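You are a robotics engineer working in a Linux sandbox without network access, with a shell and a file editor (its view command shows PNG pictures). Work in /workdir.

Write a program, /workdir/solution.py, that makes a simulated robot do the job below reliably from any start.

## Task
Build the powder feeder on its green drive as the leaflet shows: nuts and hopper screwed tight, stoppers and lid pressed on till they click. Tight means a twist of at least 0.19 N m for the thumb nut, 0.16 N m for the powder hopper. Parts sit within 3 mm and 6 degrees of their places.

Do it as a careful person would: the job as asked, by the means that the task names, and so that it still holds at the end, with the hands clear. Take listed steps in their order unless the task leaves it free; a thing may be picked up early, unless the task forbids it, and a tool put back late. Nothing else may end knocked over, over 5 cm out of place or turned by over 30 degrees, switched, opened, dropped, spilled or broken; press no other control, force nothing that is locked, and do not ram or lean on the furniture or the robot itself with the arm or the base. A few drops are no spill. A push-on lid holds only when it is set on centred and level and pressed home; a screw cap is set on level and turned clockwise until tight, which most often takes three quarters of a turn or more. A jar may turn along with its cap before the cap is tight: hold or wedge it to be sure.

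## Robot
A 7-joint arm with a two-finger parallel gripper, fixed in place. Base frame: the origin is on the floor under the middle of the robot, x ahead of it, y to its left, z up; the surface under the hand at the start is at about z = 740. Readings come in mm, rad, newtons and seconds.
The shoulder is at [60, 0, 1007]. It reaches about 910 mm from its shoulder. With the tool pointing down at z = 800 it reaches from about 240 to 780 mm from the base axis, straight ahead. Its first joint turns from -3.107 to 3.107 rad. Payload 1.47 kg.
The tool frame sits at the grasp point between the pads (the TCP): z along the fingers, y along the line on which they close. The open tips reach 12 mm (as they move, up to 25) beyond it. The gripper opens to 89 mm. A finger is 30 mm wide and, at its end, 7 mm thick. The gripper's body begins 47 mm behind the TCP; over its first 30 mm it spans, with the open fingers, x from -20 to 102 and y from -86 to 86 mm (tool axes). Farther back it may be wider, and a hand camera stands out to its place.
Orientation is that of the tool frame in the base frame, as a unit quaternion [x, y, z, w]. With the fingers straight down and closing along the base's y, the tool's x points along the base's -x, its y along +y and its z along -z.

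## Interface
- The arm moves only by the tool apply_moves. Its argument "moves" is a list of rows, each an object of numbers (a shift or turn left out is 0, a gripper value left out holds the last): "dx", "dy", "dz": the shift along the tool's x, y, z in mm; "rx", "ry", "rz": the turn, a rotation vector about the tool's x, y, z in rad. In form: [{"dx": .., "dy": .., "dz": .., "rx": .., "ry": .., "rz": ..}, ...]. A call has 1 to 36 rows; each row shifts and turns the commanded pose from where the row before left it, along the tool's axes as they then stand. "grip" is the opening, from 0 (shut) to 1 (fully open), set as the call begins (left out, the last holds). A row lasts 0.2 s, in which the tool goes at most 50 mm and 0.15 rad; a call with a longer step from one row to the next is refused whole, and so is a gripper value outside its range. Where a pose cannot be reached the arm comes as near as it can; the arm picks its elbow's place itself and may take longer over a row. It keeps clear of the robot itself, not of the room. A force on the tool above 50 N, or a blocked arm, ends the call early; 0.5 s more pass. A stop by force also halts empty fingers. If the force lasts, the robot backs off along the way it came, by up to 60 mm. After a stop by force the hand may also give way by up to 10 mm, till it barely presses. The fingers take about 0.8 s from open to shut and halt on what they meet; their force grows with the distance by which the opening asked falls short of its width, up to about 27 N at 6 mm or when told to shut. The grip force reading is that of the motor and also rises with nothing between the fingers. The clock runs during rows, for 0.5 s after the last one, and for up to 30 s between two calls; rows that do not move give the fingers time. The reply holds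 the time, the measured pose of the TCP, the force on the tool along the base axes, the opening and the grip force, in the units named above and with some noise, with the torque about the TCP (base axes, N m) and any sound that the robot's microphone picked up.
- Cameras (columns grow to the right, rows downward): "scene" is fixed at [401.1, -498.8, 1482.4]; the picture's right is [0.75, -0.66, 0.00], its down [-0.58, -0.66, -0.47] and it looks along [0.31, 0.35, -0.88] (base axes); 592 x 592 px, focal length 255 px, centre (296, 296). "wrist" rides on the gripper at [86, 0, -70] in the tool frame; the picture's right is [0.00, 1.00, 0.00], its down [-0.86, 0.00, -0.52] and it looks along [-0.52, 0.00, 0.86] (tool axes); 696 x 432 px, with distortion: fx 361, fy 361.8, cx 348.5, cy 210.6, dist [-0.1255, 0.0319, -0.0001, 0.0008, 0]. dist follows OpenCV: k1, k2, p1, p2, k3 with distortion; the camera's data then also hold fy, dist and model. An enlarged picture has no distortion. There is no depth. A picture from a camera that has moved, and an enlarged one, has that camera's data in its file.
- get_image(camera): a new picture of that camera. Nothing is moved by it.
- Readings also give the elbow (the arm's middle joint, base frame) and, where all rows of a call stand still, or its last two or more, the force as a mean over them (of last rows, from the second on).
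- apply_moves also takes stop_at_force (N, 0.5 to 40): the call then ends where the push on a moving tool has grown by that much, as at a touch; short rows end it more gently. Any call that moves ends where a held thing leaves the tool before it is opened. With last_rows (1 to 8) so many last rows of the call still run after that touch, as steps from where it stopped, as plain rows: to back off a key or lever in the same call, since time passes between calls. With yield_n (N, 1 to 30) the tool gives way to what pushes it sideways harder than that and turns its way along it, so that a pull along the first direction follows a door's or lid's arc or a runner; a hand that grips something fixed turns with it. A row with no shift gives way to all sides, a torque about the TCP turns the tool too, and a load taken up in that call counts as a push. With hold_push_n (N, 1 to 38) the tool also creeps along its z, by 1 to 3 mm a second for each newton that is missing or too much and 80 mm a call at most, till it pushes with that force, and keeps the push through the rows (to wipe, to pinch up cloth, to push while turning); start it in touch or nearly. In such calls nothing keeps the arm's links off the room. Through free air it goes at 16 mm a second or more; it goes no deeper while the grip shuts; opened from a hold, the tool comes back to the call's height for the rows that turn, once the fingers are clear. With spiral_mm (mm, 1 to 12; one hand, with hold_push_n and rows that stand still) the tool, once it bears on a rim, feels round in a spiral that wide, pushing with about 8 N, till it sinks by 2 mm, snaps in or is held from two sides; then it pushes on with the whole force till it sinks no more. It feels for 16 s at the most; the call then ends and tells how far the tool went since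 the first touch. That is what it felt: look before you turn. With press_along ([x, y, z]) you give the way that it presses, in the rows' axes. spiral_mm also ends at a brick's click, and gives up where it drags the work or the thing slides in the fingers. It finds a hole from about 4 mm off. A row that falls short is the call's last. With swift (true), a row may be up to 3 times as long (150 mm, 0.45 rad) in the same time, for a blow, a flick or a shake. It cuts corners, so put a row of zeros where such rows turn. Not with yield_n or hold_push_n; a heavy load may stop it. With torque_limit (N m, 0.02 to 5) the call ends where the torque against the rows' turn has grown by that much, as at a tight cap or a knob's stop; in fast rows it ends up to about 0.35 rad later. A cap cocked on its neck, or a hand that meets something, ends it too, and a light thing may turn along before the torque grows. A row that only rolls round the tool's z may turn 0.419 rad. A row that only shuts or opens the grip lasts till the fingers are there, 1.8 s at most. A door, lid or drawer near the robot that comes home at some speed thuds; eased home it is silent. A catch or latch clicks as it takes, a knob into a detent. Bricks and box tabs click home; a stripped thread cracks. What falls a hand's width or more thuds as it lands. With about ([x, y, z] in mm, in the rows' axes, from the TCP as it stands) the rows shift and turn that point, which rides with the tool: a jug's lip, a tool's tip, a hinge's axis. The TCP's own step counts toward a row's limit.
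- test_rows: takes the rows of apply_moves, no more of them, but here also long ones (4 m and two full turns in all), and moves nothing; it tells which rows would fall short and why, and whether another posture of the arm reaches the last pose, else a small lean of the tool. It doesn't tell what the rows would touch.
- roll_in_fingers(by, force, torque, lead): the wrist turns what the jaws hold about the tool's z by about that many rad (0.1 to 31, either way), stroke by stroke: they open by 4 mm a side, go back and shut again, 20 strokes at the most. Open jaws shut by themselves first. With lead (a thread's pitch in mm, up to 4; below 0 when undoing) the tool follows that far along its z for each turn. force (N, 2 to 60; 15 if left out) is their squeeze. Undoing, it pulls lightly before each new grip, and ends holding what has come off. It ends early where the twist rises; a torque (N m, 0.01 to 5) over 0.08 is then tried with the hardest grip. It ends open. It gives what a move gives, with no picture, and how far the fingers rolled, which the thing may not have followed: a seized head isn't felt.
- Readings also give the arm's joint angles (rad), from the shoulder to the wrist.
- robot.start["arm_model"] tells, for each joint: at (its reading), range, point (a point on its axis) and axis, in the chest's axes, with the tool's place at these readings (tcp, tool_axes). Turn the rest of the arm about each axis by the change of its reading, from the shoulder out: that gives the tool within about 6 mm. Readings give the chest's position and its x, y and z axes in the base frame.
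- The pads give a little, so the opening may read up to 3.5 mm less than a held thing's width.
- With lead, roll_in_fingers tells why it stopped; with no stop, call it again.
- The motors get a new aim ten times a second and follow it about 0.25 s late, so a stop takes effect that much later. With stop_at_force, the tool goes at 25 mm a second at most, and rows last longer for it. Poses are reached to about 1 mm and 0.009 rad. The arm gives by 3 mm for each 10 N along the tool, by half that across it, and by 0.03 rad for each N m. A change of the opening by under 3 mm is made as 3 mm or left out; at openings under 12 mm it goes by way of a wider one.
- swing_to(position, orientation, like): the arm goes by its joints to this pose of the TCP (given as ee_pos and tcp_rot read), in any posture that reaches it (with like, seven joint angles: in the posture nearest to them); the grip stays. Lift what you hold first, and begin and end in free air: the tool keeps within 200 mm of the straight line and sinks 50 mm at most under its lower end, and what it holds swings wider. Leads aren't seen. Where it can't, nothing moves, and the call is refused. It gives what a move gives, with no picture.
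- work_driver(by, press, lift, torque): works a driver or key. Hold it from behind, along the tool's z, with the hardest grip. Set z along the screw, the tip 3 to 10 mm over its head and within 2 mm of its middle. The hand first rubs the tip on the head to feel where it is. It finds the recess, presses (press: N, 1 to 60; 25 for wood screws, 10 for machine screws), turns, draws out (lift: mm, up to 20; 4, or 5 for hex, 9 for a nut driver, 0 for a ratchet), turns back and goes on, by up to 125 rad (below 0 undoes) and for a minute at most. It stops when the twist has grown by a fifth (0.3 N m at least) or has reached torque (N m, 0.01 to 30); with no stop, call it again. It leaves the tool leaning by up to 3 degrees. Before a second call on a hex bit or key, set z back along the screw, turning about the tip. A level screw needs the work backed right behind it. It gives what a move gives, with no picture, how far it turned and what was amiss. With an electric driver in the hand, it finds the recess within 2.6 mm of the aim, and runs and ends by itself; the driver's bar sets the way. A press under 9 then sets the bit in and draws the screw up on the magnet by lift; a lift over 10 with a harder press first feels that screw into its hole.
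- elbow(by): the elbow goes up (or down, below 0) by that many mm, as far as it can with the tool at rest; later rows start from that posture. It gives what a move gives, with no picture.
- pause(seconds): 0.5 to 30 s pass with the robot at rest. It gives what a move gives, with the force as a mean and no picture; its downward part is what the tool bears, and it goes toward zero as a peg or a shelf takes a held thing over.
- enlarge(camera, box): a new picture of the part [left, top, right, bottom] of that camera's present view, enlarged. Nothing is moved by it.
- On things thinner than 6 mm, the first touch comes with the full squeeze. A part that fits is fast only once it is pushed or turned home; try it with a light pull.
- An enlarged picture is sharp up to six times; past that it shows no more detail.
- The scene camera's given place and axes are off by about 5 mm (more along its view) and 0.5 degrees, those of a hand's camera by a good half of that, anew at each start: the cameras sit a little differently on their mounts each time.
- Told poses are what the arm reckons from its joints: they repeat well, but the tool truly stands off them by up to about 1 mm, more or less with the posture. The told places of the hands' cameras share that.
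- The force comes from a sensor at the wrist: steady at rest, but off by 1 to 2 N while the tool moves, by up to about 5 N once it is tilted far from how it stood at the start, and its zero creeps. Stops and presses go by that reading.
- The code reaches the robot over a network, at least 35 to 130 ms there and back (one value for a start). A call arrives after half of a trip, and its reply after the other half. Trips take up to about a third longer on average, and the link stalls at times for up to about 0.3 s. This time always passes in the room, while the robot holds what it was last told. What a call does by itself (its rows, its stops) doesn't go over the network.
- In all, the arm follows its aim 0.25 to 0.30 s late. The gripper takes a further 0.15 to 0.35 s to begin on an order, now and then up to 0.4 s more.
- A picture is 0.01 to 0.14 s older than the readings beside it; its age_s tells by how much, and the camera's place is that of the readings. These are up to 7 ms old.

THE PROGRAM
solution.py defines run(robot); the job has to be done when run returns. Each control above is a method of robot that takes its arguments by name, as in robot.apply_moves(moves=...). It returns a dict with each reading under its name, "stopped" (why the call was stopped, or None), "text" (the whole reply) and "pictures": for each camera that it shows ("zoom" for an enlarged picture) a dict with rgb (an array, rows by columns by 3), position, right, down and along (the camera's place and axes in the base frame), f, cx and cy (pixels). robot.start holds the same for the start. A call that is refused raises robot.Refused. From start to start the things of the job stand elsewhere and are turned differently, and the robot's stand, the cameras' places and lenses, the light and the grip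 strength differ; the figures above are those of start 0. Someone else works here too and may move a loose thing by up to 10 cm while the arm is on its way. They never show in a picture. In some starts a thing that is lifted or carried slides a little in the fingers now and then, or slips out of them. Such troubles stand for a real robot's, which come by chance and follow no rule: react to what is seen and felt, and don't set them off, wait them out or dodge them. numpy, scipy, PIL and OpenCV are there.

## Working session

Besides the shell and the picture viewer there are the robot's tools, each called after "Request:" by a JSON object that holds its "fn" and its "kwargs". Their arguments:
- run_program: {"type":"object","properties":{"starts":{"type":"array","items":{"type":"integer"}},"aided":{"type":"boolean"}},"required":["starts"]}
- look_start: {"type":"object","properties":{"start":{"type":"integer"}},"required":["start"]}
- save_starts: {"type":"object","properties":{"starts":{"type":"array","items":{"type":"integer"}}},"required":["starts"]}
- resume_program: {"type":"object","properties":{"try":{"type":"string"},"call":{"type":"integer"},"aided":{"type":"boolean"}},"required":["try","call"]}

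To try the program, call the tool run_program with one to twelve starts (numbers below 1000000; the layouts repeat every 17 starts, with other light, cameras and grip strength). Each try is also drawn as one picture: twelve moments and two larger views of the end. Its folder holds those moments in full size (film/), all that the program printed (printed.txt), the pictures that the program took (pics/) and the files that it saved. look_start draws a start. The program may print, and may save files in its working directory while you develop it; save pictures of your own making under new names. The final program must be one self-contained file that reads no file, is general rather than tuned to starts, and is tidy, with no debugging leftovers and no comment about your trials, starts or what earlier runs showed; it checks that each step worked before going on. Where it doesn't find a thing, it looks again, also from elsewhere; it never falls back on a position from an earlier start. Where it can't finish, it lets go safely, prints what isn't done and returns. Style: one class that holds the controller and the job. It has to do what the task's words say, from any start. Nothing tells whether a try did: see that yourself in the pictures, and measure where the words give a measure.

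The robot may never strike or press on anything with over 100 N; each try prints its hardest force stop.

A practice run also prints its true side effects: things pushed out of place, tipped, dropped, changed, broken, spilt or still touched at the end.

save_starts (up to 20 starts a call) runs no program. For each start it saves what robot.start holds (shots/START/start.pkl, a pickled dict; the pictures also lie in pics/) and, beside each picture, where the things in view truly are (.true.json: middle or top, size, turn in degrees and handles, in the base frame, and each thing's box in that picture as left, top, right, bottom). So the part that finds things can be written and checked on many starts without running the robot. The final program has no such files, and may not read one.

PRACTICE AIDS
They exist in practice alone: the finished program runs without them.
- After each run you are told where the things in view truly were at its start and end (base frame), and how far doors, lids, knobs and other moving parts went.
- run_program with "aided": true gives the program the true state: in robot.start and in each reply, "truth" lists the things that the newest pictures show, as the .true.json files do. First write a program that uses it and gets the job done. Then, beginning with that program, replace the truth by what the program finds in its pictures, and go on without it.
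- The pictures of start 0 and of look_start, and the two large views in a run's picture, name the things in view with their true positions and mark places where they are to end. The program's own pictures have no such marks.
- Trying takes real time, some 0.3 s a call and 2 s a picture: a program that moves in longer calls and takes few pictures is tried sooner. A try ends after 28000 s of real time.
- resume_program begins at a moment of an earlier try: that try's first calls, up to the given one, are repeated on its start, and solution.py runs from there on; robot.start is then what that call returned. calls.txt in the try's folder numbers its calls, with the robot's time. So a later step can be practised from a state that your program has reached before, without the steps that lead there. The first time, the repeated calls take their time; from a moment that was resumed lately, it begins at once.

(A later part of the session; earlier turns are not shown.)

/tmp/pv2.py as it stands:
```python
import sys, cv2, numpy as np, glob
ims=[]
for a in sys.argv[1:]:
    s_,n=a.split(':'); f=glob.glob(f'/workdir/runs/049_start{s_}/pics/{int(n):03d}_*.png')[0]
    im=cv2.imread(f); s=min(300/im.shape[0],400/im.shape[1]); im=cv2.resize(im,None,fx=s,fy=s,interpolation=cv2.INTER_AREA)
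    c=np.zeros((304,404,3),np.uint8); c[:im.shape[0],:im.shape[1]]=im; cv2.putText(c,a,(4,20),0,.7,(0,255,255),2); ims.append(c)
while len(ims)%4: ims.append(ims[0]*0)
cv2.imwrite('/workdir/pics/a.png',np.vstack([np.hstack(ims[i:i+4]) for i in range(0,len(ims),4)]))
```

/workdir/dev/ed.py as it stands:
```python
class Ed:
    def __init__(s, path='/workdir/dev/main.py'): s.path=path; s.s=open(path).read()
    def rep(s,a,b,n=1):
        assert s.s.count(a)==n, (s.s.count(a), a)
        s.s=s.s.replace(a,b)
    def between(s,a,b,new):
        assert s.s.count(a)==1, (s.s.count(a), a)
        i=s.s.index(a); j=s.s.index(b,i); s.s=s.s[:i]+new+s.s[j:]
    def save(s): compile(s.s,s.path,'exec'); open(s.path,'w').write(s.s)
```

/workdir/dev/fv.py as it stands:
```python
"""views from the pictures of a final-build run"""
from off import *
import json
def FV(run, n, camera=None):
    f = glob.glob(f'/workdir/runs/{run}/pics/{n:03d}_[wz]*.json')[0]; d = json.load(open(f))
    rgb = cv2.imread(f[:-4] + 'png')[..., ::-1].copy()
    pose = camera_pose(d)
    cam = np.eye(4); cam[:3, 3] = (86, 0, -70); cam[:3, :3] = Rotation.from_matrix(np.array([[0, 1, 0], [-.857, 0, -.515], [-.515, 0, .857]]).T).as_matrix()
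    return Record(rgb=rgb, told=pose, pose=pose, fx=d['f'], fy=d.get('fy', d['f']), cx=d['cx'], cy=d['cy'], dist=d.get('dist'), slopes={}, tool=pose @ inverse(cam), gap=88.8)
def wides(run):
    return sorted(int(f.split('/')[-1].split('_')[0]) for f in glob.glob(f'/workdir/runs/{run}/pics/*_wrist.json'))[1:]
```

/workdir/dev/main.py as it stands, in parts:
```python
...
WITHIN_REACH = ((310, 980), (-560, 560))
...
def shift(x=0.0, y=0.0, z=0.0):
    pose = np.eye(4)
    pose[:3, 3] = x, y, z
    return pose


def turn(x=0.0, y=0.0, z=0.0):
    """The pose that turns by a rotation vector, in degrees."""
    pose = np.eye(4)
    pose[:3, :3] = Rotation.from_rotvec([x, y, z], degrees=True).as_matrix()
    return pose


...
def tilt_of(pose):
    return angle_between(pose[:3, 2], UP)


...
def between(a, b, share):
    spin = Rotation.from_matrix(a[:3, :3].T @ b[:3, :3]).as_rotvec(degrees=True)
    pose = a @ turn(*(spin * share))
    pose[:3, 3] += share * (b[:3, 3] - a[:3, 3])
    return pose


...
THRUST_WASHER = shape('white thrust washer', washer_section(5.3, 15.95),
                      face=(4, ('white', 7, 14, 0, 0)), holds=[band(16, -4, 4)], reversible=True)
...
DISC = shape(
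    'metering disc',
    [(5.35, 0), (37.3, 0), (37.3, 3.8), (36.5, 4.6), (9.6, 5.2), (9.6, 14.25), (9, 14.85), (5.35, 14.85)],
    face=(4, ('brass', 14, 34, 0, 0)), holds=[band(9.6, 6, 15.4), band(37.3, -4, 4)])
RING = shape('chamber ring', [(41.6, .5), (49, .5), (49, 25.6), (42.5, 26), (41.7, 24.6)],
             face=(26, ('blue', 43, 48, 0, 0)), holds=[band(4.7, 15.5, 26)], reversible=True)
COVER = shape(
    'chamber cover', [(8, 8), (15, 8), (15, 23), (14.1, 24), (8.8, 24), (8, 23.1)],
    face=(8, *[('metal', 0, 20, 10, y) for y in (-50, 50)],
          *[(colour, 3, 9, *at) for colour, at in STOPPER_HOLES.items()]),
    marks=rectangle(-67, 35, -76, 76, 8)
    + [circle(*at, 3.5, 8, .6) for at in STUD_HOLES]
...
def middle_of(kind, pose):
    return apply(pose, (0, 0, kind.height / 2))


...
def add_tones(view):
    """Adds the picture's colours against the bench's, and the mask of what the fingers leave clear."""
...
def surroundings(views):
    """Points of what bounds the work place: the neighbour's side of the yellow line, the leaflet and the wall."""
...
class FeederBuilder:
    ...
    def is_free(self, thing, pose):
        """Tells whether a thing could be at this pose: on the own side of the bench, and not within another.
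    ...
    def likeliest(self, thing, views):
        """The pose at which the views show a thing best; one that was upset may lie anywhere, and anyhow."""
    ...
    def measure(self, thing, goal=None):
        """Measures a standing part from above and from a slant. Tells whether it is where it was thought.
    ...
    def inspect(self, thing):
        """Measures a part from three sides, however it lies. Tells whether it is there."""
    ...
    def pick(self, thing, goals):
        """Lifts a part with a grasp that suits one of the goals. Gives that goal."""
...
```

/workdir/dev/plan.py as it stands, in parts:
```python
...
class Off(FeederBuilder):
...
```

Request:
{"fn": "run_program", "kwargs": {"starts": [512,513,514,515,516,517,518,519,520,521,522,523]}}

```text
start 512: the program ran to its end; ended at 1359 s after 542 calls; force stops 0; side effects: none; picture: runs/052_start512/film.png
truly, at the start (base frame, mm): white thrust washer middle [712.0, 85.0, 771.0], turned 90.0 degrees; metering disc middle [801.0, -395.0, 748.0], turned 75.0 degrees; chamber ring middle [761.0, -212.0, 753.0], turned 76.0 degrees; chamber cover middle [598.0, -285.0, 752.0], turned -108.0 degrees; brass washer middle [660.0, 80.0, 771.0], turned 90.0 degrees; brass washer middle [660.0, 130.0, 771.0], turned 90.0 degrees; spreader shoe middle [608.0, 80.0, 760.0], turned 90.0 degrees; suction shoe middle [608.0, 130.0, 760.0], turned 90.0 degrees; stirrer middle [785.0, 120.0, 795.0], turned 90.0 degrees; thumb nut middle [698.0, 183.0, 770.0], turned 86.0 degrees; thumb nut middle [680.0, 240.0, 770.0], turned 85.0 degrees; gas stopper middle [608.0, 180.0, 768.0], turned 90.0 degrees; outlet stopper middle [608.0, 230.0, 768.0], turned 90.0 degrees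; powder hopper middle [554.0, -444.0, 788.0], turned -129.0 degrees; hopper lid middle [765.0, 245.0, 757.0], turned 96.0 degrees
truly, at the end (base frame, mm): chamber ring middle [650.0, -80.0, 793.0], turned 96.0 degrees; chamber cover middle [651.0, -80.0, 818.0], turned -90.0 degrees; brass washer middle [651.0, -141.0, 816.0], turned 70.0 degrees; brass washer middle [650.0, -19.0, 816.0], turned 67.0 degrees; spreader shoe middle [625.0, -63.0, 812.0], turned 18.0 degrees; suction shoe middle [625.0, -97.0, 812.0], turned 80.0 degrees; thumb nut middle [650.0, -19.0, 826.0], turned 55.0 degrees; thumb nut middle [650.0, -141.0, 826.0], turned -96.0 degrees; gas stopper middle [614.0, -22.0, 820.0], turned 81.0 degrees; outlet stopper middle [613.0, -138.0, 820.0], turned 60.0 degrees; powder hopper middle [667.0, -80.0, 864.0], turned -99.0 degrees; hopper lid middle [667.0, -80.0, 922.0], turned 76.0 degrees
The feeder is built.

start 513: the program ran to its end; ended at 1365 s after 533 calls; force stops 0; side effects: none; picture: runs/052_start513/film.png
truly, at the start (base frame, mm): white thrust washer middle [712.0, 85.0, 771.0], turned 90.0 degrees; metering disc middle [744.0, -383.0, 748.0], turned 105.0 degrees; chamber ring middle [744.0, -234.0, 753.0], turned 124.0 degrees; chamber cover middle [565.0, -255.0, 752.0], turned -62.0 degrees; brass washer middle [660.0, 80.0, 771.0], turned 90.0 degrees; brass washer middle [660.0, 130.0, 771.0], turned 90.0 degrees; spreader shoe middle [608.0, 80.0, 760.0], turned 90.0 degrees; suction shoe middle [608.0, 130.0, 760.0], turned 90.0 degrees; stirrer middle [785.0, 120.0, 795.0], turned 90.0 degrees; thumb nut middle [695.0, 181.0, 770.0], turned 103.0 degrees; gas stopper middle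 [608.0, 180.0, 768.0], turned 90.0 degrees; outlet stopper middle [608.0, 230.0, 768.0], turned 90.0 degrees; powder hopper middle [554.0, -447.0, 788.0], turned -86.0 degrees; hopper lid middle [835.0, 229.0, 757.0], turned 52.0 degrees
truly, at the end (base frame, mm): chamber cover middle [650.0, -80.0, 818.0], turned -90.0 degrees; brass washer middle [651.0, -141.0, 816.0], turned 61.0 degrees; brass washer middle [651.0, -19.0, 816.0], turned 70.0 degrees; spreader shoe middle [625.0, -63.0, 812.0], turned 20.0 degrees; suction shoe middle [625.0, -97.0, 812.0], turned 80.0 degrees; thumb nut middle [650.0, -19.0, 826.0], turned 93.0 degrees; thumb nut middle [650.0, -141.0, 826.0], turned -101.0 degrees; gas stopper middle [614.0, -22.0, 821.0], turned 80.0 degrees; outlet stopper middle [613.0, -138.0, 820.0], turned 48.0 degrees; powder hopper middle [666.0, -81.0, 864.0], turned -56.0 degrees; hopper lid middle [667.0, -81.0, 922.0], turned 33.0 degrees
The feeder is built.

start 514: the program ran to its end; ended at 1987 s after 789 calls; force stops 0; side effects: none; picture: runs/052_start514/film.png
truly, at the start (base frame, mm): white thrust washer middle [712.0, 85.0, 771.0], turned 90.0 degrees; metering disc middle [791.0, -411.0, 748.0], turned 90.0 degrees; chamber ring middle [756.0, -239.0, 753.0], turned 65.0 degrees; chamber cover middle [546.0, -252.0, 752.0], turned -59.0 degrees; brass washer middle [660.0, 80.0, 771.0], turned 90.0 degrees; brass washer middle [660.0, 130.0, 771.0], turned 90.0 degrees; spreader shoe middle [608.0, 80.0, 760.0], turned 90.0 degrees; suction shoe middle [608.0, 130.0, 760.0], turned 90.0 degrees; stirrer middle [785.0, 120.0, 795.0], turned 90.0 degrees; thumb nut middle [698.0, 186.0, 770.0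], turned 103.0 degrees; thumb nut middle [650.0, 168.0, 770.0], turned 93.0 degrees; gas stopper middle [608.0, 180.0, 768.0], turned 90.0 degrees; outlet stopper middle [608.0, 230.0, 768.0], turned 90.0 degrees; powder hopper middle [680.0, -369.0, 788.0], turned -73.0 degrees; hopper lid middle [803.0, 230.0, 757.0], turned 70.0 degrees
truly, at the end (base frame, mm): chamber ring middle [651.0, -80.0, 793.0], turned 106.0 degrees; chamber cover middle [650.0, -80.0, 818.0], turned -90.0 degrees; brass washer middle [650.0, -141.0, 816.0], turned 56.0 degrees; brass washer middle [650.0, -19.0, 816.0], turned 134.0 degrees; spreader shoe middle [625.0, -63.0, 812.0], turned 19.0 degrees; suction shoe middle [625.0, -97.0, 812.0], turned 80.0 degrees; thumb nut middle [650.0, -19.0, 826.0], turned 85.0 degrees; thumb nut middle [650.0, -141.0, 826.0], turned 29.0 degrees; gas stopper middle [614.0, -22.0, 821.0], turned 80.0 degrees; outlet stopper middle [613.0, -138.0, 820.0], turned 60.0 degrees; powder hopper middle [666.0, -80.0, 864.0], turned -43.0 degrees; hopper lid middle [666.0, -80.0, 921.0], turned 49.0 degrees
Looking again: the thumb nut slipped out of the fingers.
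Looking again: the thumb nut slipped out of the fingers.
Looking again: the thumb nut is not where it was seen.
Looking again: the thumb nut slipped out of the fingers.
Looking again: the fingers met something on their way round the thumb nut.
The feeder is built.

start 515: the program ran to its end; ended at 1373 s after 539 calls; force stops 0; side effects: none; picture: runs/052_start515/film.png
truly, at the start (base frame, mm): white thrust washer middle [712.0, 85.0, 771.0], turned 90.0 degrees; metering disc middle [751.0, -379.0, 748.0], turned 65.0 degrees; chamber ring middle [705.0, -218.0, 753.0], turned 116.0 degrees; chamber cover middle [531.0, -225.0, 752.0], turned -123.0 degrees; brass washer middle [660.0, 80.0, 771.0], turned 90.0 degrees; brass washer middle [660.0, 130.0, 771.0], turned 90.0 degrees; spreader shoe middle [608.0, 80.0, 760.0], turned 90.0 degrees; suction shoe middle [608.0, 130.0, 760.0], turned 90.0 degrees; stirrer middle [785.0, 120.0, 795.0], turned 90.0 degrees; thumb nut middle [668.0, 168.0, 770.0], turned 83.0 degrees; thumb nut middle [679.0, 216.0, 770.0], turned 93.0 degrees; gas stopper middle [608.0, 180.0, 768.0], turned 90.0 degrees; outlet stopper middle [608.0, 230.0, 768.0], turned 90.0 degrees; powder hopper middle [634.0, -417.0, 788.0], turned -109.0 degrees; hopper lid middle [764.0, 249.0, 757.0], turned 79.0 degrees
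truly, at the end (base frame, mm): chamber cover middle [650.0, -79.0, 818.0], turned -90.0 degrees; brass washer middle [650.0, -141.0, 816.0], turned 62.0 degrees; brass washer middle [651.0, -19.0, 816.0], turned 15.0 degrees; spreader shoe middle [625.0, -63.0, 812.0], turned 20.0 degrees; suction shoe middle [625.0, -96.0, 812.0], turned 80.0 degrees; thumb nut middle [650.0, -19.0, 826.0], turned 15.0 degrees; thumb nut middle [650.0, -141.0, 826.0], turned -64.0 degrees; gas stopper middle [614.0, -21.0, 820.0], turned 81.0 degrees; outlet stopper middle [613.0, -137.0, 820.0], turned 60.0 degrees; powder hopper middle [666.0, -79.0, 864.0], turned -87.0 degrees; hopper lid middle [667.0, -79.0, 922.0], turned 58.0 degrees
The feeder is built.

start 516: the program ran to its end; ended at 1383 s after 562 calls; force stops 0; side effects: none; picture: runs/052_start516/film.png
truly, at the start (base frame, mm): white thrust washer middle [712.0, 85.0, 771.0], turned 90.0 degrees; metering disc middle [814.0, -388.0, 748.0], turned 126.0 degrees; chamber ring middle [753.0, -201.0, 753.0], turned 90.0 degrees; chamber cover middle [629.0, -287.0, 752.0], turned -94.0 degrees; brass washer middle [660.0, 80.0, 771.0], turned 90.0 degrees; brass washer middle [660.0, 130.0, 771.0], turned 90.0 degrees; spreader shoe middle [608.0, 80.0, 760.0], turned 90.0 degrees; suction shoe middle [608.0, 130.0, 760.0], turned 90.0 degrees; stirrer middle [785.0, 120.0, 795.0], turned 90.0 degrees; thumb nut middle [674.0, 175.0, 770.0], turned 81.0 degrees; thumb nut middle [696.0, 226.0, 770.0], turned 103.0 degrees; gas stopper middle [608.0, 180.0, 768.0], turned 90.0 degrees; outlet stopper middle [608.0, 230.0, 768.0], turned 90.0 degrees; powder hopper middle [664.0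, -437.0, 788.0], turned -119.0 degrees; hopper lid middle [792.0, 220.0, 757.0], turned 95.0 degrees
truly, at the end (base frame, mm): chamber cover middle [650.0, -80.0, 818.0], turned -90.0 degrees; brass washer middle [651.0, -141.0, 816.0], turned 58.0 degrees; brass washer middle [651.0, -19.0, 816.0], turned 61.0 degrees; spreader shoe middle [625.0, -63.0, 812.0], turned 123.0 degrees; suction shoe middle [625.0, -97.0, 812.0], turned 80.0 degrees; thumb nut middle [650.0, -141.0, 826.0], turned -100.0 degrees; thumb nut middle [650.0, -19.0, 826.0], turned 60.0 degrees; gas stopper middle [613.0, -22.0, 820.0], turned 81.0 degrees; outlet stopper middle [613.0, -138.0, 820.0], turned 60.0 degrees; powder hopper middle [666.0, -80.0, 864.0], turned -98.0 degrees; hopper lid middle [667.0, -80.0, 922.0], turned 75.0 degrees
Looking again: the fingers missed the chamber cover.
The feeder is built.

start 517: the program ran to its end; ended at 1321 s after 512 calls; force stops 0; side effects: none; picture: runs/052_start517/film.png
truly, at the start (base frame, mm): white thrust washer middle [712.0, 85.0, 771.0], turned 90.0 degrees; metering disc middle [780.0, -373.0, 748.0], turned 108.0 degrees; chamber ring middle [740.0, -231.0, 753.0], turned 86.0 degrees; chamber cover middle [590.0, -286.0, 752.0], turned -105.0 degrees; brass washer middle [660.0, 80.0, 771.0], turned 90.0 degrees; brass washer middle [660.0, 130.0, 771.0], turned 90.0 degrees; spreader shoe middle [608.0, 80.0, 760.0], turned 90.0 degrees; suction shoe middle [608.0, 130.0, 760.0], turned 90.0 degrees; stirrer middle [785.0, 120.0, 795.0], turned 90.0 degrees; thumb nut middle [649.0, 170.0, 770.0], turned 80.0 degrees; thumb nut middle [694.0, 234.0, 770.0], turned 97.0 degrees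; gas stopper middle [608.0, 180.0, 768.0], turned 90.0 degrees; outlet stopper middle [608.0, 230.0, 768.0], turned 90.0 degrees; powder hopper middle [621.0, -439.0, 788.0], turned -97.0 degrees; hopper lid middle [783.0, 260.0, 757.0], turned 83.0 degrees
truly, at the end (base frame, mm): chamber cover middle [651.0, -80.0, 818.0], turned -90.0 degrees; brass washer middle [651.0, -141.0, 816.0], turned 52.0 degrees; brass washer middle [651.0, -19.0, 816.0], turned 131.0 degrees; spreader shoe middle [625.0, -63.0, 812.0], turned 20.0 degrees; suction shoe middle [625.0, -97.0, 812.0], turned 80.0 degrees; thumb nut middle [650.0, -19.0, 826.0], turned 62.0 degrees; thumb nut middle [650.0, -141.0, 826.0], turned -89.0 degrees; gas stopper middle [614.0, -22.0, 820.0], turned 81.0 degrees; outlet stopper middle [613.0, -138.0, 820.0], turned 60.0 degrees; powder hopper middle [667.0, -80.0, 864.0], turned -68.0 degrees; hopper lid middle [667.0, -80.0, 921.0], turned 63.0 degrees
The feeder is built.

start 518: the program ran to its end; ended at 1044 s after 416 calls; force stops 0; side effects: none; picture: runs/052_start518/film.png
truly, at the start (base frame, mm): white thrust washer middle [712.0, 85.0, 771.0], turned 90.0 degrees; metering disc middle [774.0, -406.0, 748.0], turned 104.0 degrees; chamber ring middle [774.0, -226.0, 753.0], turned 89.0 degrees; chamber cover middle [623.0, -283.0, 752.0], turned -117.0 degrees; brass washer middle [660.0, 80.0, 771.0], turned 90.0 degrees; brass washer middle [660.0, 130.0, 771.0], turned 90.0 degrees; spreader shoe middle [608.0, 80.0, 760.0], turned 90.0 degrees; suction shoe middle [608.0, 130.0, 760.0], turned 90.0 degrees; stirrer middle [785.0, 120.0, 795.0], turned 90.0 degrees; thumb nut middle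 [701.0, 157.0, 770.0], turned 90.0 degrees; thumb nut middle [660.0, 230.0, 770.0], turned 110.0 degrees; gas stopper middle [608.0, 180.0, 768.0], turned 90.0 degrees; outlet stopper middle [608.0, 230.0, 768.0], turned 90.0 degrees; powder hopper middle [630.0, -432.0, 788.0], turned -93.0 degrees; hopper lid middle [831.0, 247.0, 757.0], turned 97.0 degrees
truly, at the end (base frame, mm): metering disc middle [650.0, -80.0, 796.0], turned 94.0 degrees; chamber ring middle [650.0, -80.0, 793.0], turned 139.0 degrees; chamber cover middle [570.0, -296.0, 752.0], turned -117.0 degrees; brass washer middle [660.0, 80.0, 771.0], turned 90.0 degrees; brass washer middle [660.0, 130.0, 771.0], turned 90.0 degrees; spreader shoe middle [608.0, 80.0, 760.0], turned 90.0 degrees; suction shoe middle [608.0, 130.0, 760.0], turned 90.0 degrees; stirrer middle [785.0, 120.0, 795.0], turned 90.0 degrees; thumb nut middle [701.0, 157.0, 770.0], turned 90.0 degrees; thumb nut middle [660.0, 230.0, 770.0], turned 110.0 degrees; gas stopper middle [608.0, 180.0, 768.0], turned 90.0 degrees; outlet stopper middle [608.0, 230.0, 768.0], turned 90.0 degrees; powder hopper middle [630.0, -432.0, 788.0], turned -93.0 degrees; hopper lid middle [831.0, 247.0, 757.0], turned 97.0 degrees
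Looking again: the chamber cover is not where it was seen.
Looking again: the arm did not get through.
Looking again: the arm did not get through.
Looking again: the arm did not get through.
Looking again: the arm did not get through.
Looking again: the arm did not get through.
Looking again: the arm did not get through.
Looking again: the arm did not get through.
Looking again: the arm did not get through.
Looking again: the arm did not get through.
Looking again: the arm did not get through.
Looking again: the arm did not get through.
Looking again: the arm did not get through.
Looking again: the arm did not get through.
Looking again: the arm did not get through.
Looking again: the arm did not get through.
Looking again: the arm did not get through.
Looking again: the arm did not get through.
Looking again: the arm did not get through.
Looking again: the arm did not get through.
Stopped: the chamber cover could not be fitted. Not done: thrust washer, disc, ring and cover; brass washers and thumb nuts; shoes and stoppers; hopper, stirrer and lid.

start 519: the program ran to its end; ended at 1363 s after 544 calls; force stops 0; side effects: none; picture: runs/052_start519/film.png
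truly, at the start (base frame, mm): metering disc middle [749.0, -380.0, 748.0], turned 90.0 degrees; chamber ring middle [681.0, -243.0, 753.0], turned 100.0 degrees; chamber cover middle [522.0, -182.0, 752.0], turned -62.0 degrees; brass washer middle [660.0, 80.0, 771.0], turned 90.0 degrees; brass washer middle [660.0, 130.0, 771.0], turned 90.0 degrees; spreader shoe middle [608.0, 80.0, 760.0], turned 90.0 degrees; suction shoe middle [608.0, 130.0, 760.0], turned 90.0 degrees; stirrer middle [785.0, 120.0, 795.0], turned 90.0 degrees; thumb nut middle [660.0, 180.0, 770.0], turned 90.0 degrees; thumb nut middle [703.0, 229.0, 770.0], turned 86.0 degrees; gas stopper middle [608.0, 180.0, 768.0], turned 90.0 degrees; outlet stopper middle [608.0, 230.0, 768.0], turned 90.0 degrees; powder hopper middle [581.0, -440.0, 788.0], turned -107.0 degrees; hopper lid middle [793.0, 251.0, 757.0], turned 90.0 degrees
truly, at the end (base frame, mm): chamber ring middle [651.0, -80.0, 793.0], turned 101.0 degrees; chamber cover middle [650.0, -80.0, 818.0], turned -90.0 degrees; brass washer middle [651.0, -140.0, 816.0], turned 66.0 degrees; brass washer middle [650.0, -19.0, 816.0], turned 72.0 degrees; spreader shoe middle [624.0, -63.0, 812.0], turned -1.0 degrees; suction shoe middle [624.0, -96.0, 812.0], turned 80.0 degrees; thumb nut middle [650.0, -19.0, 826.0], turned 81.0 degrees; thumb nut middle [650.0, -141.0, 826.0], turned -27.0 degrees; gas stopper middle [614.0, -22.0, 820.0], turned 80.0 degrees; outlet stopper middle [613.0, -138.0, 820.0], turned 60.0 degrees; powder hopper middle [666.0, -80.0, 864.0], turned -77.0 degrees; hopper lid middle [667.0, -80.0, 922.0], turned 70.0 degrees
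The feeder is built.

start 520: the program ran to its end; ended at 1343 s after 551 calls; force stops 0; side effects: none; picture: runs/052_start520/film.png
truly, at the start (base frame, mm): white thrust washer middle [712.0, 85.0, 771.0], turned 90.0 degrees; metering disc middle [772.0, -412.0, 748.0], turned 102.0 degrees; chamber ring middle [746.0, -187.0, 753.0], turned 85.0 degrees; chamber cover middle [585.0, -302.0, 752.0], turned -81.0 degrees; brass washer middle [660.0, 80.0, 771.0], turned 90.0 degrees; brass washer middle [660.0, 130.0, 771.0], turned 90.0 degrees; spreader shoe middle [608.0, 80.0, 760.0], turned 90.0 degrees; suction shoe middle [608.0, 130.0, 760.0], turned 90.0 degrees; stirrer middle [785.0, 120.0, 795.0], turned 90.0 degrees; thumb nut middle [701.0, 183.0, 770.0], turned 91.0 degrees; thumb nut middle [647.0, 222.0, 770.0], turned 108.0 degrees; gas stopper middle [608.0, 180.0, 768.0], turned 90.0 degrees; outlet stopper middle [608.0, 230.0, 768.0], turned 90.0 degrees; powder hopper middle [629.0, -445.0, 788.0], turned -91.0 degrees; hopper lid middle [862.0, 233.0, 757.0], turned 111.0 degrees
truly, at the end (base frame, mm): chamber ring middle [650.0, -79.0, 793.0], turned 75.0 degrees; chamber cover middle [650.0, -80.0, 818.0], turned -90.0 degrees; brass washer middle [650.0, -141.0, 816.0], turned 58.0 degrees; brass washer middle [651.0, -19.0, 816.0], turned 51.0 degrees; spreader shoe middle [625.0, -62.0, 812.0], turned 20.0 degrees; suction shoe middle [625.0, -96.0, 812.0], turned 80.0 degrees; thumb nut middle [650.0, -19.0, 826.0], turned 14.0 degrees; thumb nut middle [650.0, -141.0, 826.0], turned -51.0 degrees; gas stopper middle [614.0, -22.0, 820.0], turned 81.0 degrees; outlet stopper middle [613.0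, -138.0, 820.0], turned 59.0 degrees; powder hopper middle [666.0, -80.0, 864.0], turned -61.0 degrees; hopper lid middle [666.0, -80.0, 921.0], turned 111.0 degrees
The feeder is built.

start 521: the program ran to its end; ended at 1399 s after 561 calls; force stops 0; side effects: none; picture: runs/052_start521/film.png
truly, at the start (base frame, mm): white thrust washer middle [712.0, 85.0, 771.0], turned 90.0 degrees; metering disc middle [836.0, -381.0, 748.0], turned 75.0 degrees; chamber ring middle [700.0, -270.0, 753.0], turned 65.0 degrees; chamber cover middle [515.0, -224.0, 752.0], turned -95.0 degrees; brass washer middle [660.0, 80.0, 771.0], turned 90.0 degrees; brass washer middle [660.0, 130.0, 771.0], turned 90.0 degrees; spreader shoe middle [608.0, 80.0, 760.0], turned 90.0 degrees; suction shoe middle [608.0, 130.0, 760.0], turned 90.0 degrees; stirrer middle [785.0, 120.0, 795.0], turned 90.0 degrees; thumb nut middle [691.0, 183.0, 770.0], turned 66.0 degrees; thumb nut middle [675.0, 232.0, 770.0], turned 89.0 degrees; gas stopper middle [608.0, 180.0, 768.0], turned 90.0 degrees; outlet stopper middle [608.0, 230.0, 768.0], turned 90.0 degrees; powder hopper middle [636.0, -399.0, 788.0], turned -69.0 degrees; hopper lid middle [774.0, 221.0, 757.0], turned 112.0 degrees
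truly, at the end (base frame, mm): chamber ring middle [650.0, -79.0, 793.0], turned 55.0 degrees; chamber cover middle [650.0, -80.0, 818.0], turned -91.0 degrees; brass washer middle [651.0, -141.0, 816.0], turned 57.0 degrees; brass washer middle [651.0, -19.0, 816.0], turned 65.0 degrees; spreader shoe middle [625.0, -63.0, 812.0], turned 130.0 degrees; suction shoe middle [624.0, -97.0, 812.0], turned 80.0 degrees; thumb nut middle [650.0, -19.0, 826.0], turned 42.0 degrees; thumb nut middle [650.0, -141.0, 826.0], turned -100.0 degrees; gas stopper middle [614.0, -22.0, 820.0], turned 81.0 degrees; outlet stopper middle [613.0, -138.0, 820.0], turned 59.0 degrees; powder hopper middle [666.0, -81.0, 864.0], turned -49.0 degrees; hopper lid middle [666.0, -81.0, 922.0], turned 92.0 degrees
The feeder is built.

start 522: the program ran to its end; ended at 1416 s after 570 calls; force stops 0; side effects: none; picture: runs/052_start522/film.png
truly, at the start (base frame, mm): white thrust washer middle [712.0, 85.0, 771.0], turned 90.0 degrees; metering disc middle [656.0, -292.0, 748.0], turned 86.0 degrees; chamber ring middle [788.0, -147.0, 753.0], turned 112.0 degrees; chamber cover middle [518.0, -283.0, 752.0], turned -114.0 degrees; brass washer middle [660.0, 80.0, 771.0], turned 90.0 degrees; brass washer middle [660.0, 130.0, 771.0], turned 90.0 degrees; spreader shoe middle [608.0, 80.0, 760.0], turned 90.0 degrees; suction shoe middle [608.0, 130.0, 760.0], turned 90.0 degrees; stirrer middle [785.0, 120.0, 795.0], turned 90.0 degrees; thumb nut middle [675.0, 175.0, 770.0], turned 92.0 degrees; thumb nut middle [698.0, 239.0, 770.0], turned 88.0 degrees; powder hopper middle [605.0, -431.0, 788.0], turned -129.0 degrees; hopper lid middle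 [831.0, 226.0, 757.0], turned 92.0 degrees; locating pin middle [570.0, -511.0, 763.0], turned 90.0 degrees; brass bush middle [616.0, -511.0, 764.0], turned 90.0 degrees; locating pin middle [570.0, -557.0, 763.0], turned 90.0 degrees
truly, at the end (base frame, mm): chamber ring middle [651.0, -80.0, 793.0], turned 142.0 degrees; chamber cover middle [650.0, -81.0, 818.0], turned -90.0 degrees; brass washer middle [650.0, -141.0, 816.0], turned 54.0 degrees; brass washer middle [651.0, -19.0, 816.0], turned 70.0 degrees; spreader shoe middle [625.0, -63.0, 812.0], turned 20.0 degrees; suction shoe middle [625.0, -97.0, 812.0], turned 81.0 degrees; thumb nut middle [650.0, -19.0, 826.0], turned 72.0 degrees; thumb nut middle [650.0, -141.0, 826.0], turned -63.0 degrees; gas stopper middle [614.0, -22.0, 820.0], turned 80.0 degrees; outlet stopper middle [613.0, -138.0, 820.0], turned 58.0 degrees; powder hopper middle [666.0, -81.0, 864.0], turned -99.0 degrees; hopper lid middle [666.0, -80.0, 922.0], turned 71.0 degrees
Looking again: the thumb nut is not where it was seen.
The feeder is built.

start 523: the program ran to its end; ended at 1554 s after 611 calls; force stops 0; side effects: none; picture: runs/052_start523/film.png
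truly, at the start (base frame, mm): white thrust washer middle [712.0, 85.0, 771.0], turned 90.0 degrees; metering disc middle [730.0, -390.0, 748.0], turned 106.0 degrees; chamber ring middle [769.0, -165.0, 753.0], turned 58.0 degrees; chamber cover middle [526.0, -186.0, 752.0], turned -95.0 degrees; brass washer middle [660.0, 80.0, 771.0], turned 90.0 degrees; brass washer middle [660.0, 130.0, 771.0], turned 90.0 degrees; spreader shoe middle [608.0, 80.0, 760.0], turned 90.0 degrees; suction shoe middle [608.0, 130.0, 760.0], turned 90.0 degrees; stirrer middle [785.0, 120.0, 795.0], turned 90.0 degrees; thumb nut middle [698.0, 159.0, 770.0], turned 97.0 degrees; thumb nut middle [661.0, 231.0, 770.0], turned 96.0 degrees; gas stopper middle [608.0, 180.0, 768.0], turned 90.0 degrees; outlet stopper middle [608.0, 230.0, 768.0], turned 90.0 degrees; powder hopper middle [570.0, -329.0, 788.0], turned -119.0 degrees; hopper lid middle [654.0, 298.0, 757.0], turned 90.0 degrees
truly, at the end (base frame, mm): chamber ring middle [650.0, -80.0, 793.0], turned 68.0 degrees; chamber cover middle [650.0, -80.0, 818.0], turned -90.0 degrees; brass washer middle [650.0, -141.0, 816.0], turned 46.0 degrees; brass washer middle [650.0, -19.0, 816.0], turned 31.0 degrees; spreader shoe middle [625.0, -63.0, 812.0], turned 129.0 degrees; suction shoe middle [625.0, -97.0, 812.0], turned 80.0 degrees; thumb nut middle [650.0, -19.0, 826.0], turned -31.0 degrees; thumb nut middle [650.0, -141.0, 826.0], turned -66.0 degrees; gas stopper middle [614.0, -22.0, 820.0], turned 80.0 degrees; outlet stopper middle [613.0, -138.0, 820.0], turned 58.0 degrees; powder hopper middle [666.0, -80.0, 864.0], turned -100.0 degrees; hopper lid middle [666.0, -80.0, 921.0], turned 59.0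 degrees
The feeder is built.
```

```bash
cd /workdir; sed -n 95,175p runs/052_start518/calls.txt | tr '\n' ';'; echo; tail -12 runs/052_start518/calls.txt | tr '\n' ';'; echo; cat dev/campath.py; python3 dev/campath.py 052_start518 110 200
```

```text
95 196.9 s apply_moves;96 198.5 s apply_moves;97 200.3 s apply_moves;98 202.1 s apply_moves;99 202.1 s enlarge;100 203.1 s apply_moves;101 205.3 s apply_moves;102 207.3 s apply_moves;103 207.4 s enlarge;104 211.8 s apply_moves;105 211.8 s enlarge;106 213.3 s apply_moves;107 214.8 s apply_moves;108 220.8 s apply_moves;109 220.9 s get_image;110 223.5 s apply_moves;111 223.7 s get_image;112 226.3 s apply_moves;113 226.4 s get_image;114 228.4 s apply_moves;115 228.5 s get_image;116 230.9 s apply_moves;117 231.0 s get_image;118 233.4 s apply_moves;119 233.5 s get_image;120 235.5 s apply_moves;121 235.6 s get_image;122 238.8 s apply_moves;123 238.9 s get_image;124 272.1 s apply_moves;125 272.1 s enlarge;126 273.0 s apply_moves;127 274.4 s apply_moves;128 275.8 s apply_moves;129 276.6 s apply_moves;130 278.0 s apply_moves;131 279.4 s apply_moves;132 284.2 s apply_moves;133 284.2 s get_image;134 286.9 s apply_moves;135 286.9 s get_image;136 289.6 s apply_moves;137 289.6 s get_image;138 291.7 s apply_moves;139 291.9 s get_image;140 294.3 s apply_moves;141 294.4 s get_image;142 296.8 s apply_moves;143 296.9 s get_image;144 298.9 s apply_moves;145 298.9 s get_image;146 302.2 s apply_moves;147 302.2 s get_image;148 335.7 s apply_moves;149 335.8 s enlarge;150 336.7 s apply_moves;151 338.1 s apply_moves;152 339.5 s apply_moves;153 345.0 s apply_moves;154 345.1 s get_image;155 347.7 s apply_moves;156 347.7 s get_image;157 350.5 s apply_moves;158 350.6 s get_image;159 351.4 s elbow;160 353.5 s apply_moves;161 353.5 s get_image;162 354.7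 s elbow;163 357.1 s apply_moves;164 357.2 s get_image;165 359.6 s apply_moves;166 359.7 s get_image;167 361.7 s apply_moves;168 361.8 s get_image;169 365.0 s apply_moves;170 365.1 s get_image;171 398.3 s apply_moves;172 398.4 s enlarge;173 399.2 s apply_moves;174 400.6 s apply_moves;175 402.0 s apply_moves;
405 997.0 s apply_moves;406 997.1 s get_image;407 999.1 s apply_moves;408 999.2 s get_image;409 1002.4 s apply_moves;410 1002.5 s get_image;411 1035.7 s apply_moves;412 1035.8 s enlarge;413 1036.6 s apply_moves;414 1038.0 s apply_moves;415 1039.4 s apply_moves;416 1043.6 s apply_moves;
import sys, glob, json, numpy as np
run, a, b = sys.argv[1], int(sys.argv[2]), int(sys.argv[3])
for f in sorted(glob.glob(f'/workdir/runs/{run}/pics/*.json')):
    n = int(f.split('/')[-1].split('_')[0])
    if a <= n <= b and 'scene' not in f:
        d = json.load(open(f)); p = np.array(d['position']); al = np.array(d['along'])
        if 'zoom' in f:
            from PIL import Image
            w, h = Image.open(f[:-4] + 'png').size
            al = al + np.array(d['right']) * (w / 2 - d['cx']) / d['f'] + np.array(d['down']) * (h / 2 - d['cy']) / d['f']; al /= np.linalg.norm(al)
            print(n, 'zoom', p.round(), 'dir', al.round(2), 'at 200:', (p + 255 * al).round())
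        elif len(sys.argv) > 4: print(n, 'wide', p.round(), al.round(2))
111 zoom [ 748. -321.  849.] dir [ 0.23  0.68 -0.69] at 200: [ 806. -147.  672.]
115 zoom [ 704. -160.  916.] dir [-0.41  0.58 -0.7 ] at 200: [601. -12. 736.]
122 zoom [ 705. -160.  918.] dir [-0.32  0.53 -0.78] at 200: [622. -25. 718.]
126 zoom [ 640. -293.  990.] dir [-0.07  0.05 -1.  ] at 200: [ 621. -281.  736.]
128 zoom [ 598. -369.  874.] dir [ 0.1   0.49 -0.87] at 200: [ 623. -244.  653.]
152 zoom [  59. -204. 1050.] dir [-0.1   0.46 -0.88] at 200: [ 34. -88. 824.]
179 zoom [  61. -206. 1050.] dir [-0.1   0.45 -0.89] at 200: [ 36. -91. 825.]
```

View /workdir/runs/052_start518/film.png

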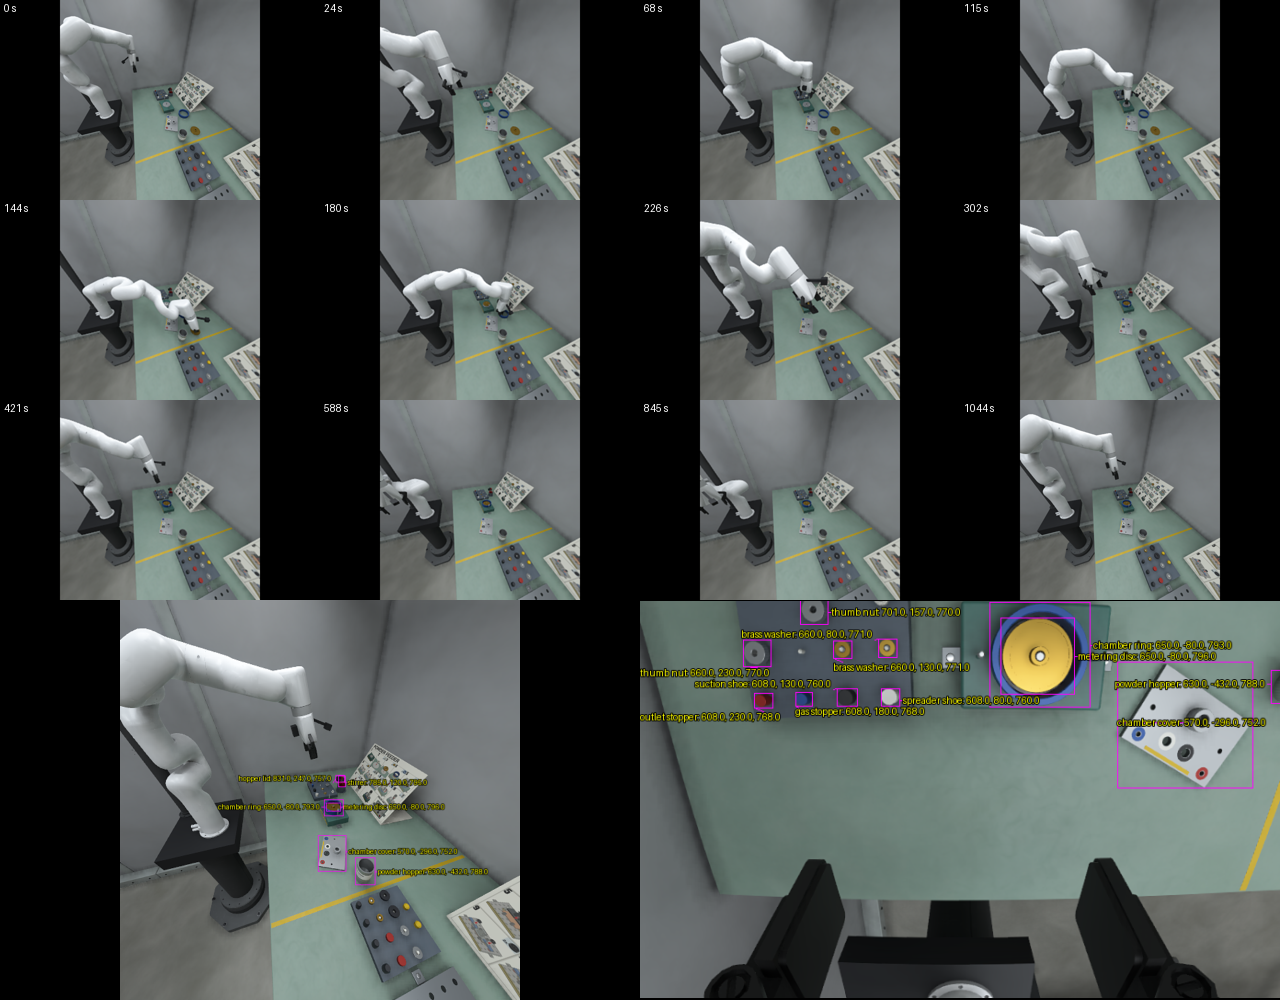

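```bash
cd /workdir/dev; cat > t2.py <<'EOF'
from fv import *
from plan import Off
run='052_start518'; W=wides(run)
b=Off('/workdir/runs/032_start205/state_finding.pkl')
first=[add_tones(FV(run,n)) for n in W[:8]]; second=[add_tones(FV(run,n)) for n in W[8:16]]
b.room=surroundings(first)
D=b.drive.pose
for k,z in ((THRUST_WASHER,4),(DISC,8),(RING,0)):
    t=next(t for t in b.things if t.kind is k); t.pose=D@shift(z=z); t.fitted=True
c=b.things[1]; old=shift(623,-283,740)@turn(z=-27)@shift(16,0,0)
for label,last,misses in (('as in the try',np.eye(4),[middle_of(COVER,old)]),('last seen kept, first miss not held against it',old,[]),('origin, no miss',np.eye(4),[])):
    c.pose=None; c.last=last; c.misses=misses; c.upset=True
    for t in b.things[2:]:
        if not t.fitted: t.pose=None
    print(label); b.likeliest(c,second)
EOF
./py t2.py
```

```text
as in the try
found chamber cover [ 580. -302.  740.] -28.0 0.00011459665254114654 0.4314747452736449
last seen kept, first miss not held against it
found chamber cover [ 580. -302.  740.] -28.0 0.00011459665254114654 0.771828947092408
origin, no miss
found chamber cover [ 580. -302.  740.] -28.0 0.00011459665254114654 0.4314747452736449
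```

```bash
cd /workdir/dev; sed -i 's/old=shift(623,-283,740)/old=shift(619,-282,740)/' t2.py; echo "--- before the fix (old place shifted by the same 4 mm as these uncalibrated views)"; ./py t2.py; cp main.py main_v10.py; cat > t1.py <<'EOF'
from ed import Ed
e=Ed()
e.between('''        inspected = thing.upset and self.inspect(thing)
''','''    def pick(self''','''        sighted = middle_of(thing.kind, thing.pose)
        try:
            inspected = thing.upset and self.inspect(thing)
            measured = tilt_of(thing.pose) < 0.1 and self.measure(thing, goal)
            if not (measured or inspected) or thing.upset and not self.is_free(thing, thing.pose):
                raise LookupError(f'the {thing.kind.name} is not where it was seen')
        except LookupError:
            # The first time, the part may just have been moved; after that, the sighting itself is in doubt.
            if thing.upset:
                thing.misses.append(sighted)
            thing.upset = True
            raise

''')
e.rep('''    window = [(middle - 220, middle + 220) for middle in last[:2, 3]]
''','''    middles = [np.clip(at, low + 220, high - 220) for at, (low, high) in zip(last[:2, 3], WITHIN_REACH)]
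    window = [(middle - 220, middle + 220) for middle in middles]
''')
e.save()
EOF
./py t1.py; echo "--- after"; ./py t2.py; grep -n "misses" main.py
```

```text
--- before the fix (old place shifted by the same 4 mm as these uncalibrated views)
as in the try
found chamber cover [102. -56. 738.] 0.0 0.00011459665254114654 0.2781038726831906
last seen kept, first miss not held against it
found chamber cover [ 580. -302.  740.] -28.0 0.00011459665254114654 0.7818431604329806
origin, no miss
found chamber cover [ 580. -302.  740.] -28.0 0.00011459665254114654 0.4314747452736449
--- after
Still running in the background as job /tmp/bash_jobs.1000/42b491242b6c (pid 14990).
```

```bash
cat /tmp/bash_jobs.1000/42b491242b6c/stdout /tmp/bash_jobs.1000/42b491242b6c/stderr; cd /workdir; ps aux --sort=-%cpu | head -4; ls runs/052_start514/pics | grep png | awk -F_ '$1>195 && $1<420' | sed 's/.png//' | tr '\n' ' '
```

```text
--- before the fix (old place shifted by the same 4 mm as these uncalibrated views)
as in the try
found chamber cover [102. -56. 738.] 0.0 0.00011459665254114654 0.2781038726831906
last seen kept, first miss not held against it
found chamber cover [ 580. -302.  740.] -28.0 0.00011459665254114654 0.7818431604329806
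origin, no miss
found chamber cover [ 580. -302.  740.] -28.0 0.00011459665254114654 0.4314747452736449
--- after
as in the try
found chamber cover [ 326. -116.  898.] 0.0 0.00011459665254114654 0.20004897996250506
last seen kept, first miss not held against it
found chamber cover [ 580. -302.  740.] -28.0 0.00011459665254114654 0.7818431604329806
origin, no miss
found chamber cover [ 580. -302.  740.] -28.0 0.00011459665254114654 0.4314747452736449
772:        self.things = [Record(kind=kind, pose=None, last=np.eye(4), fitted=False, upset=False, misses=[], failed=[])
1083:            misses = sum(np.linalg.norm(middle - miss[:2]) < 5 + kind.size / 4 for miss in thing.misses)
1085:            return score * 0.3 ** misses * (1 + near)
1101:            if thing.pose is not None and not thing.misses:
1513:                thing.misses.append(sighted)
1551:        thing.misses, thing.failed = [], []
1643:        if thing.pose is None or thing.misses or thing.failed or np.linalg.norm((thing.pose - goal.pose)[:2, 3]) > 15:
USER       PID %CPU %MEM    VSZ   RSS TTY      STAT START   TIME COMMAND
root     14450  0.6  0.0      0     0 ?        I    04:24   0:26 [kdamond.0]
root         1  0.4  0.3  67528 14968 ?        S<Ll Dec24   5:12 /process_api --firecracker-init --addr 0.0.0.0:2024 --max-ws-buffer-size 32768 --block-local-connections --log-vsock-port 5002 --control-vsock-port 5001 --listen-vsock-port 2024 --tcp-readiness-only --auth-required
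197_zoom 202_zoom 205_zoom 211_zoom 215_zoom 217_zoom 223_zoom 226_zoom 232_zoom 237_zoom 244_zoom 250_zoom 253_zoom 255_zoom 260_zoom 266_wrist 269_wrist 271_wrist 273_wrist 275_wrist 277_wrist 279_wrist 281_wrist 284_zoom 286_zoom 288_zoom 296_zoom 299_zoom 307_zoom 309_zoom 311_zoom 318_zoom 325_wrist 327_wrist 329_wrist 333_wrist 336_wrist 338_wrist 340_wrist 342_wrist 344_zoom 346_zoom 349_zoom 352_zoom 357_wrist 359_wrist 361_wrist 363_wrist 365_wrist 367_wrist 369_wrist 371_wrist 374_zoom 376_zoom 378_zoom 384_zoom 392_wrist 395_wrist 397_wrist 399_wrist 401_wrist 403_wrist 405_wrist 407_wrist 409_zoom 411_zoom 413_zoom 
```

```bash
cd /workdir; sed -i 's/049_start/052_start/' /tmp/pv2.py; python3 /tmp/pv2.py 514:260 514:284 514:288 514:296 514:299 514:307 514:311 514:318 514:344 514:349 514:374 514:378 514:384 514:409 514:413 514:$(ls runs/052_start514/pics | grep zoom.png | awk -F_ '$1>413{print $1+0; exit}'); python3 dev/campath.py 052_start514 255 440; ls runs/052_start514/pics | grep png | awk -F_ '$1>413 && $1<500' | sed 's/.png//' | tr '\n' ' '
```

```text
255 zoom [733. 191. 893.] dir [-0.56 -0.16 -0.81] at 200: [590. 150. 686.]
260 zoom [733. 191. 866.] dir [-0.64 -0.19 -0.74] at 200: [569. 143. 677.]
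284 zoom [717.  98. 930.] dir [-0.33  0.32 -0.89] at 200: [634. 179. 703.]
286 zoom [683. 232. 930.] dir [-0.13 -0.45 -0.88] at 200: [650. 117. 705.]
288 zoom [755. 180. 919.] dir [-0.55 -0.15 -0.82] at 200: [616. 142. 709.]
296 zoom [708. 110. 895.] dir [-0.32  0.31 -0.9 ] at 200: [626. 188. 667.]
299 zoom [463. 186. 898.] dir [-0.25  0.38 -0.89] at 200: [400. 282. 671.]
307 zoom [500. 205. 902.] dir [-0.41  0.2  -0.89] at 200: [395. 256. 675.]
309 zoom [425. 321. 902.] dir [ 0.03 -0.47 -0.88] at 200: [431. 201. 677.]
311 zoom [526. 255. 891.] dir [-0.56 -0.08 -0.82] at 200: [382. 233. 681.]
318 zoom [457. 197. 871.] dir [-0.22  0.35 -0.91] at 200: [402. 285. 638.]
344 zoom [783.  27. 895.] dir [-0.41  0.34 -0.85] at 200: [679. 113. 679.]
346 zoom [773. 142. 902.] dir [-0.35 -0.32 -0.88] at 200: [684.  60. 678.]
349 zoom [810. 100. 891.] dir [-0.56 -0.08 -0.82] at 200: [666.  79. 682.]
352 zoom [730.  89. 922.] dir [-0.1  -0.02 -0.99] at 200: [703.  84. 668.]
374 zoom [554.  99. 898.] dir [-0.35  0.29 -0.89] at 200: [463. 173. 671.]
376 zoom [508. 229. 898.] dir [-0.09 -0.46 -0.88] at 200: [485. 112. 673.]
378 zoom [585. 184. 888.] dir [-0.53 -0.2  -0.82] at 200: [450. 133. 678.]
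384 zoom [493. 147. 879.] dir [-0.    0.06 -1.  ] at 200: [493. 163. 625.]
409 zoom [650. -46. 898.] dir [-0.25  0.38 -0.89] at 200: [586.  51. 671.]
411 zoom [644.  92. 898.] dir [-0.22 -0.41 -0.88] at 200: [588. -14. 673.]
413 zoom [731.  26. 924.] dir [-0.57 -0.03 -0.82] at 200: [585.  19. 714.]
427_wrist 429_wrist 431_wrist 433_wrist 435_wrist 437_wrist 439_wrist 441_wrist 444_zoom 446_zoom 448_zoom 455_zoom 460_zoom 467_zoom 469_zoom 471_zoom 479_zoom 482_zoom 489_zoom 491_zoom 493_zoom 499_zoom 
```

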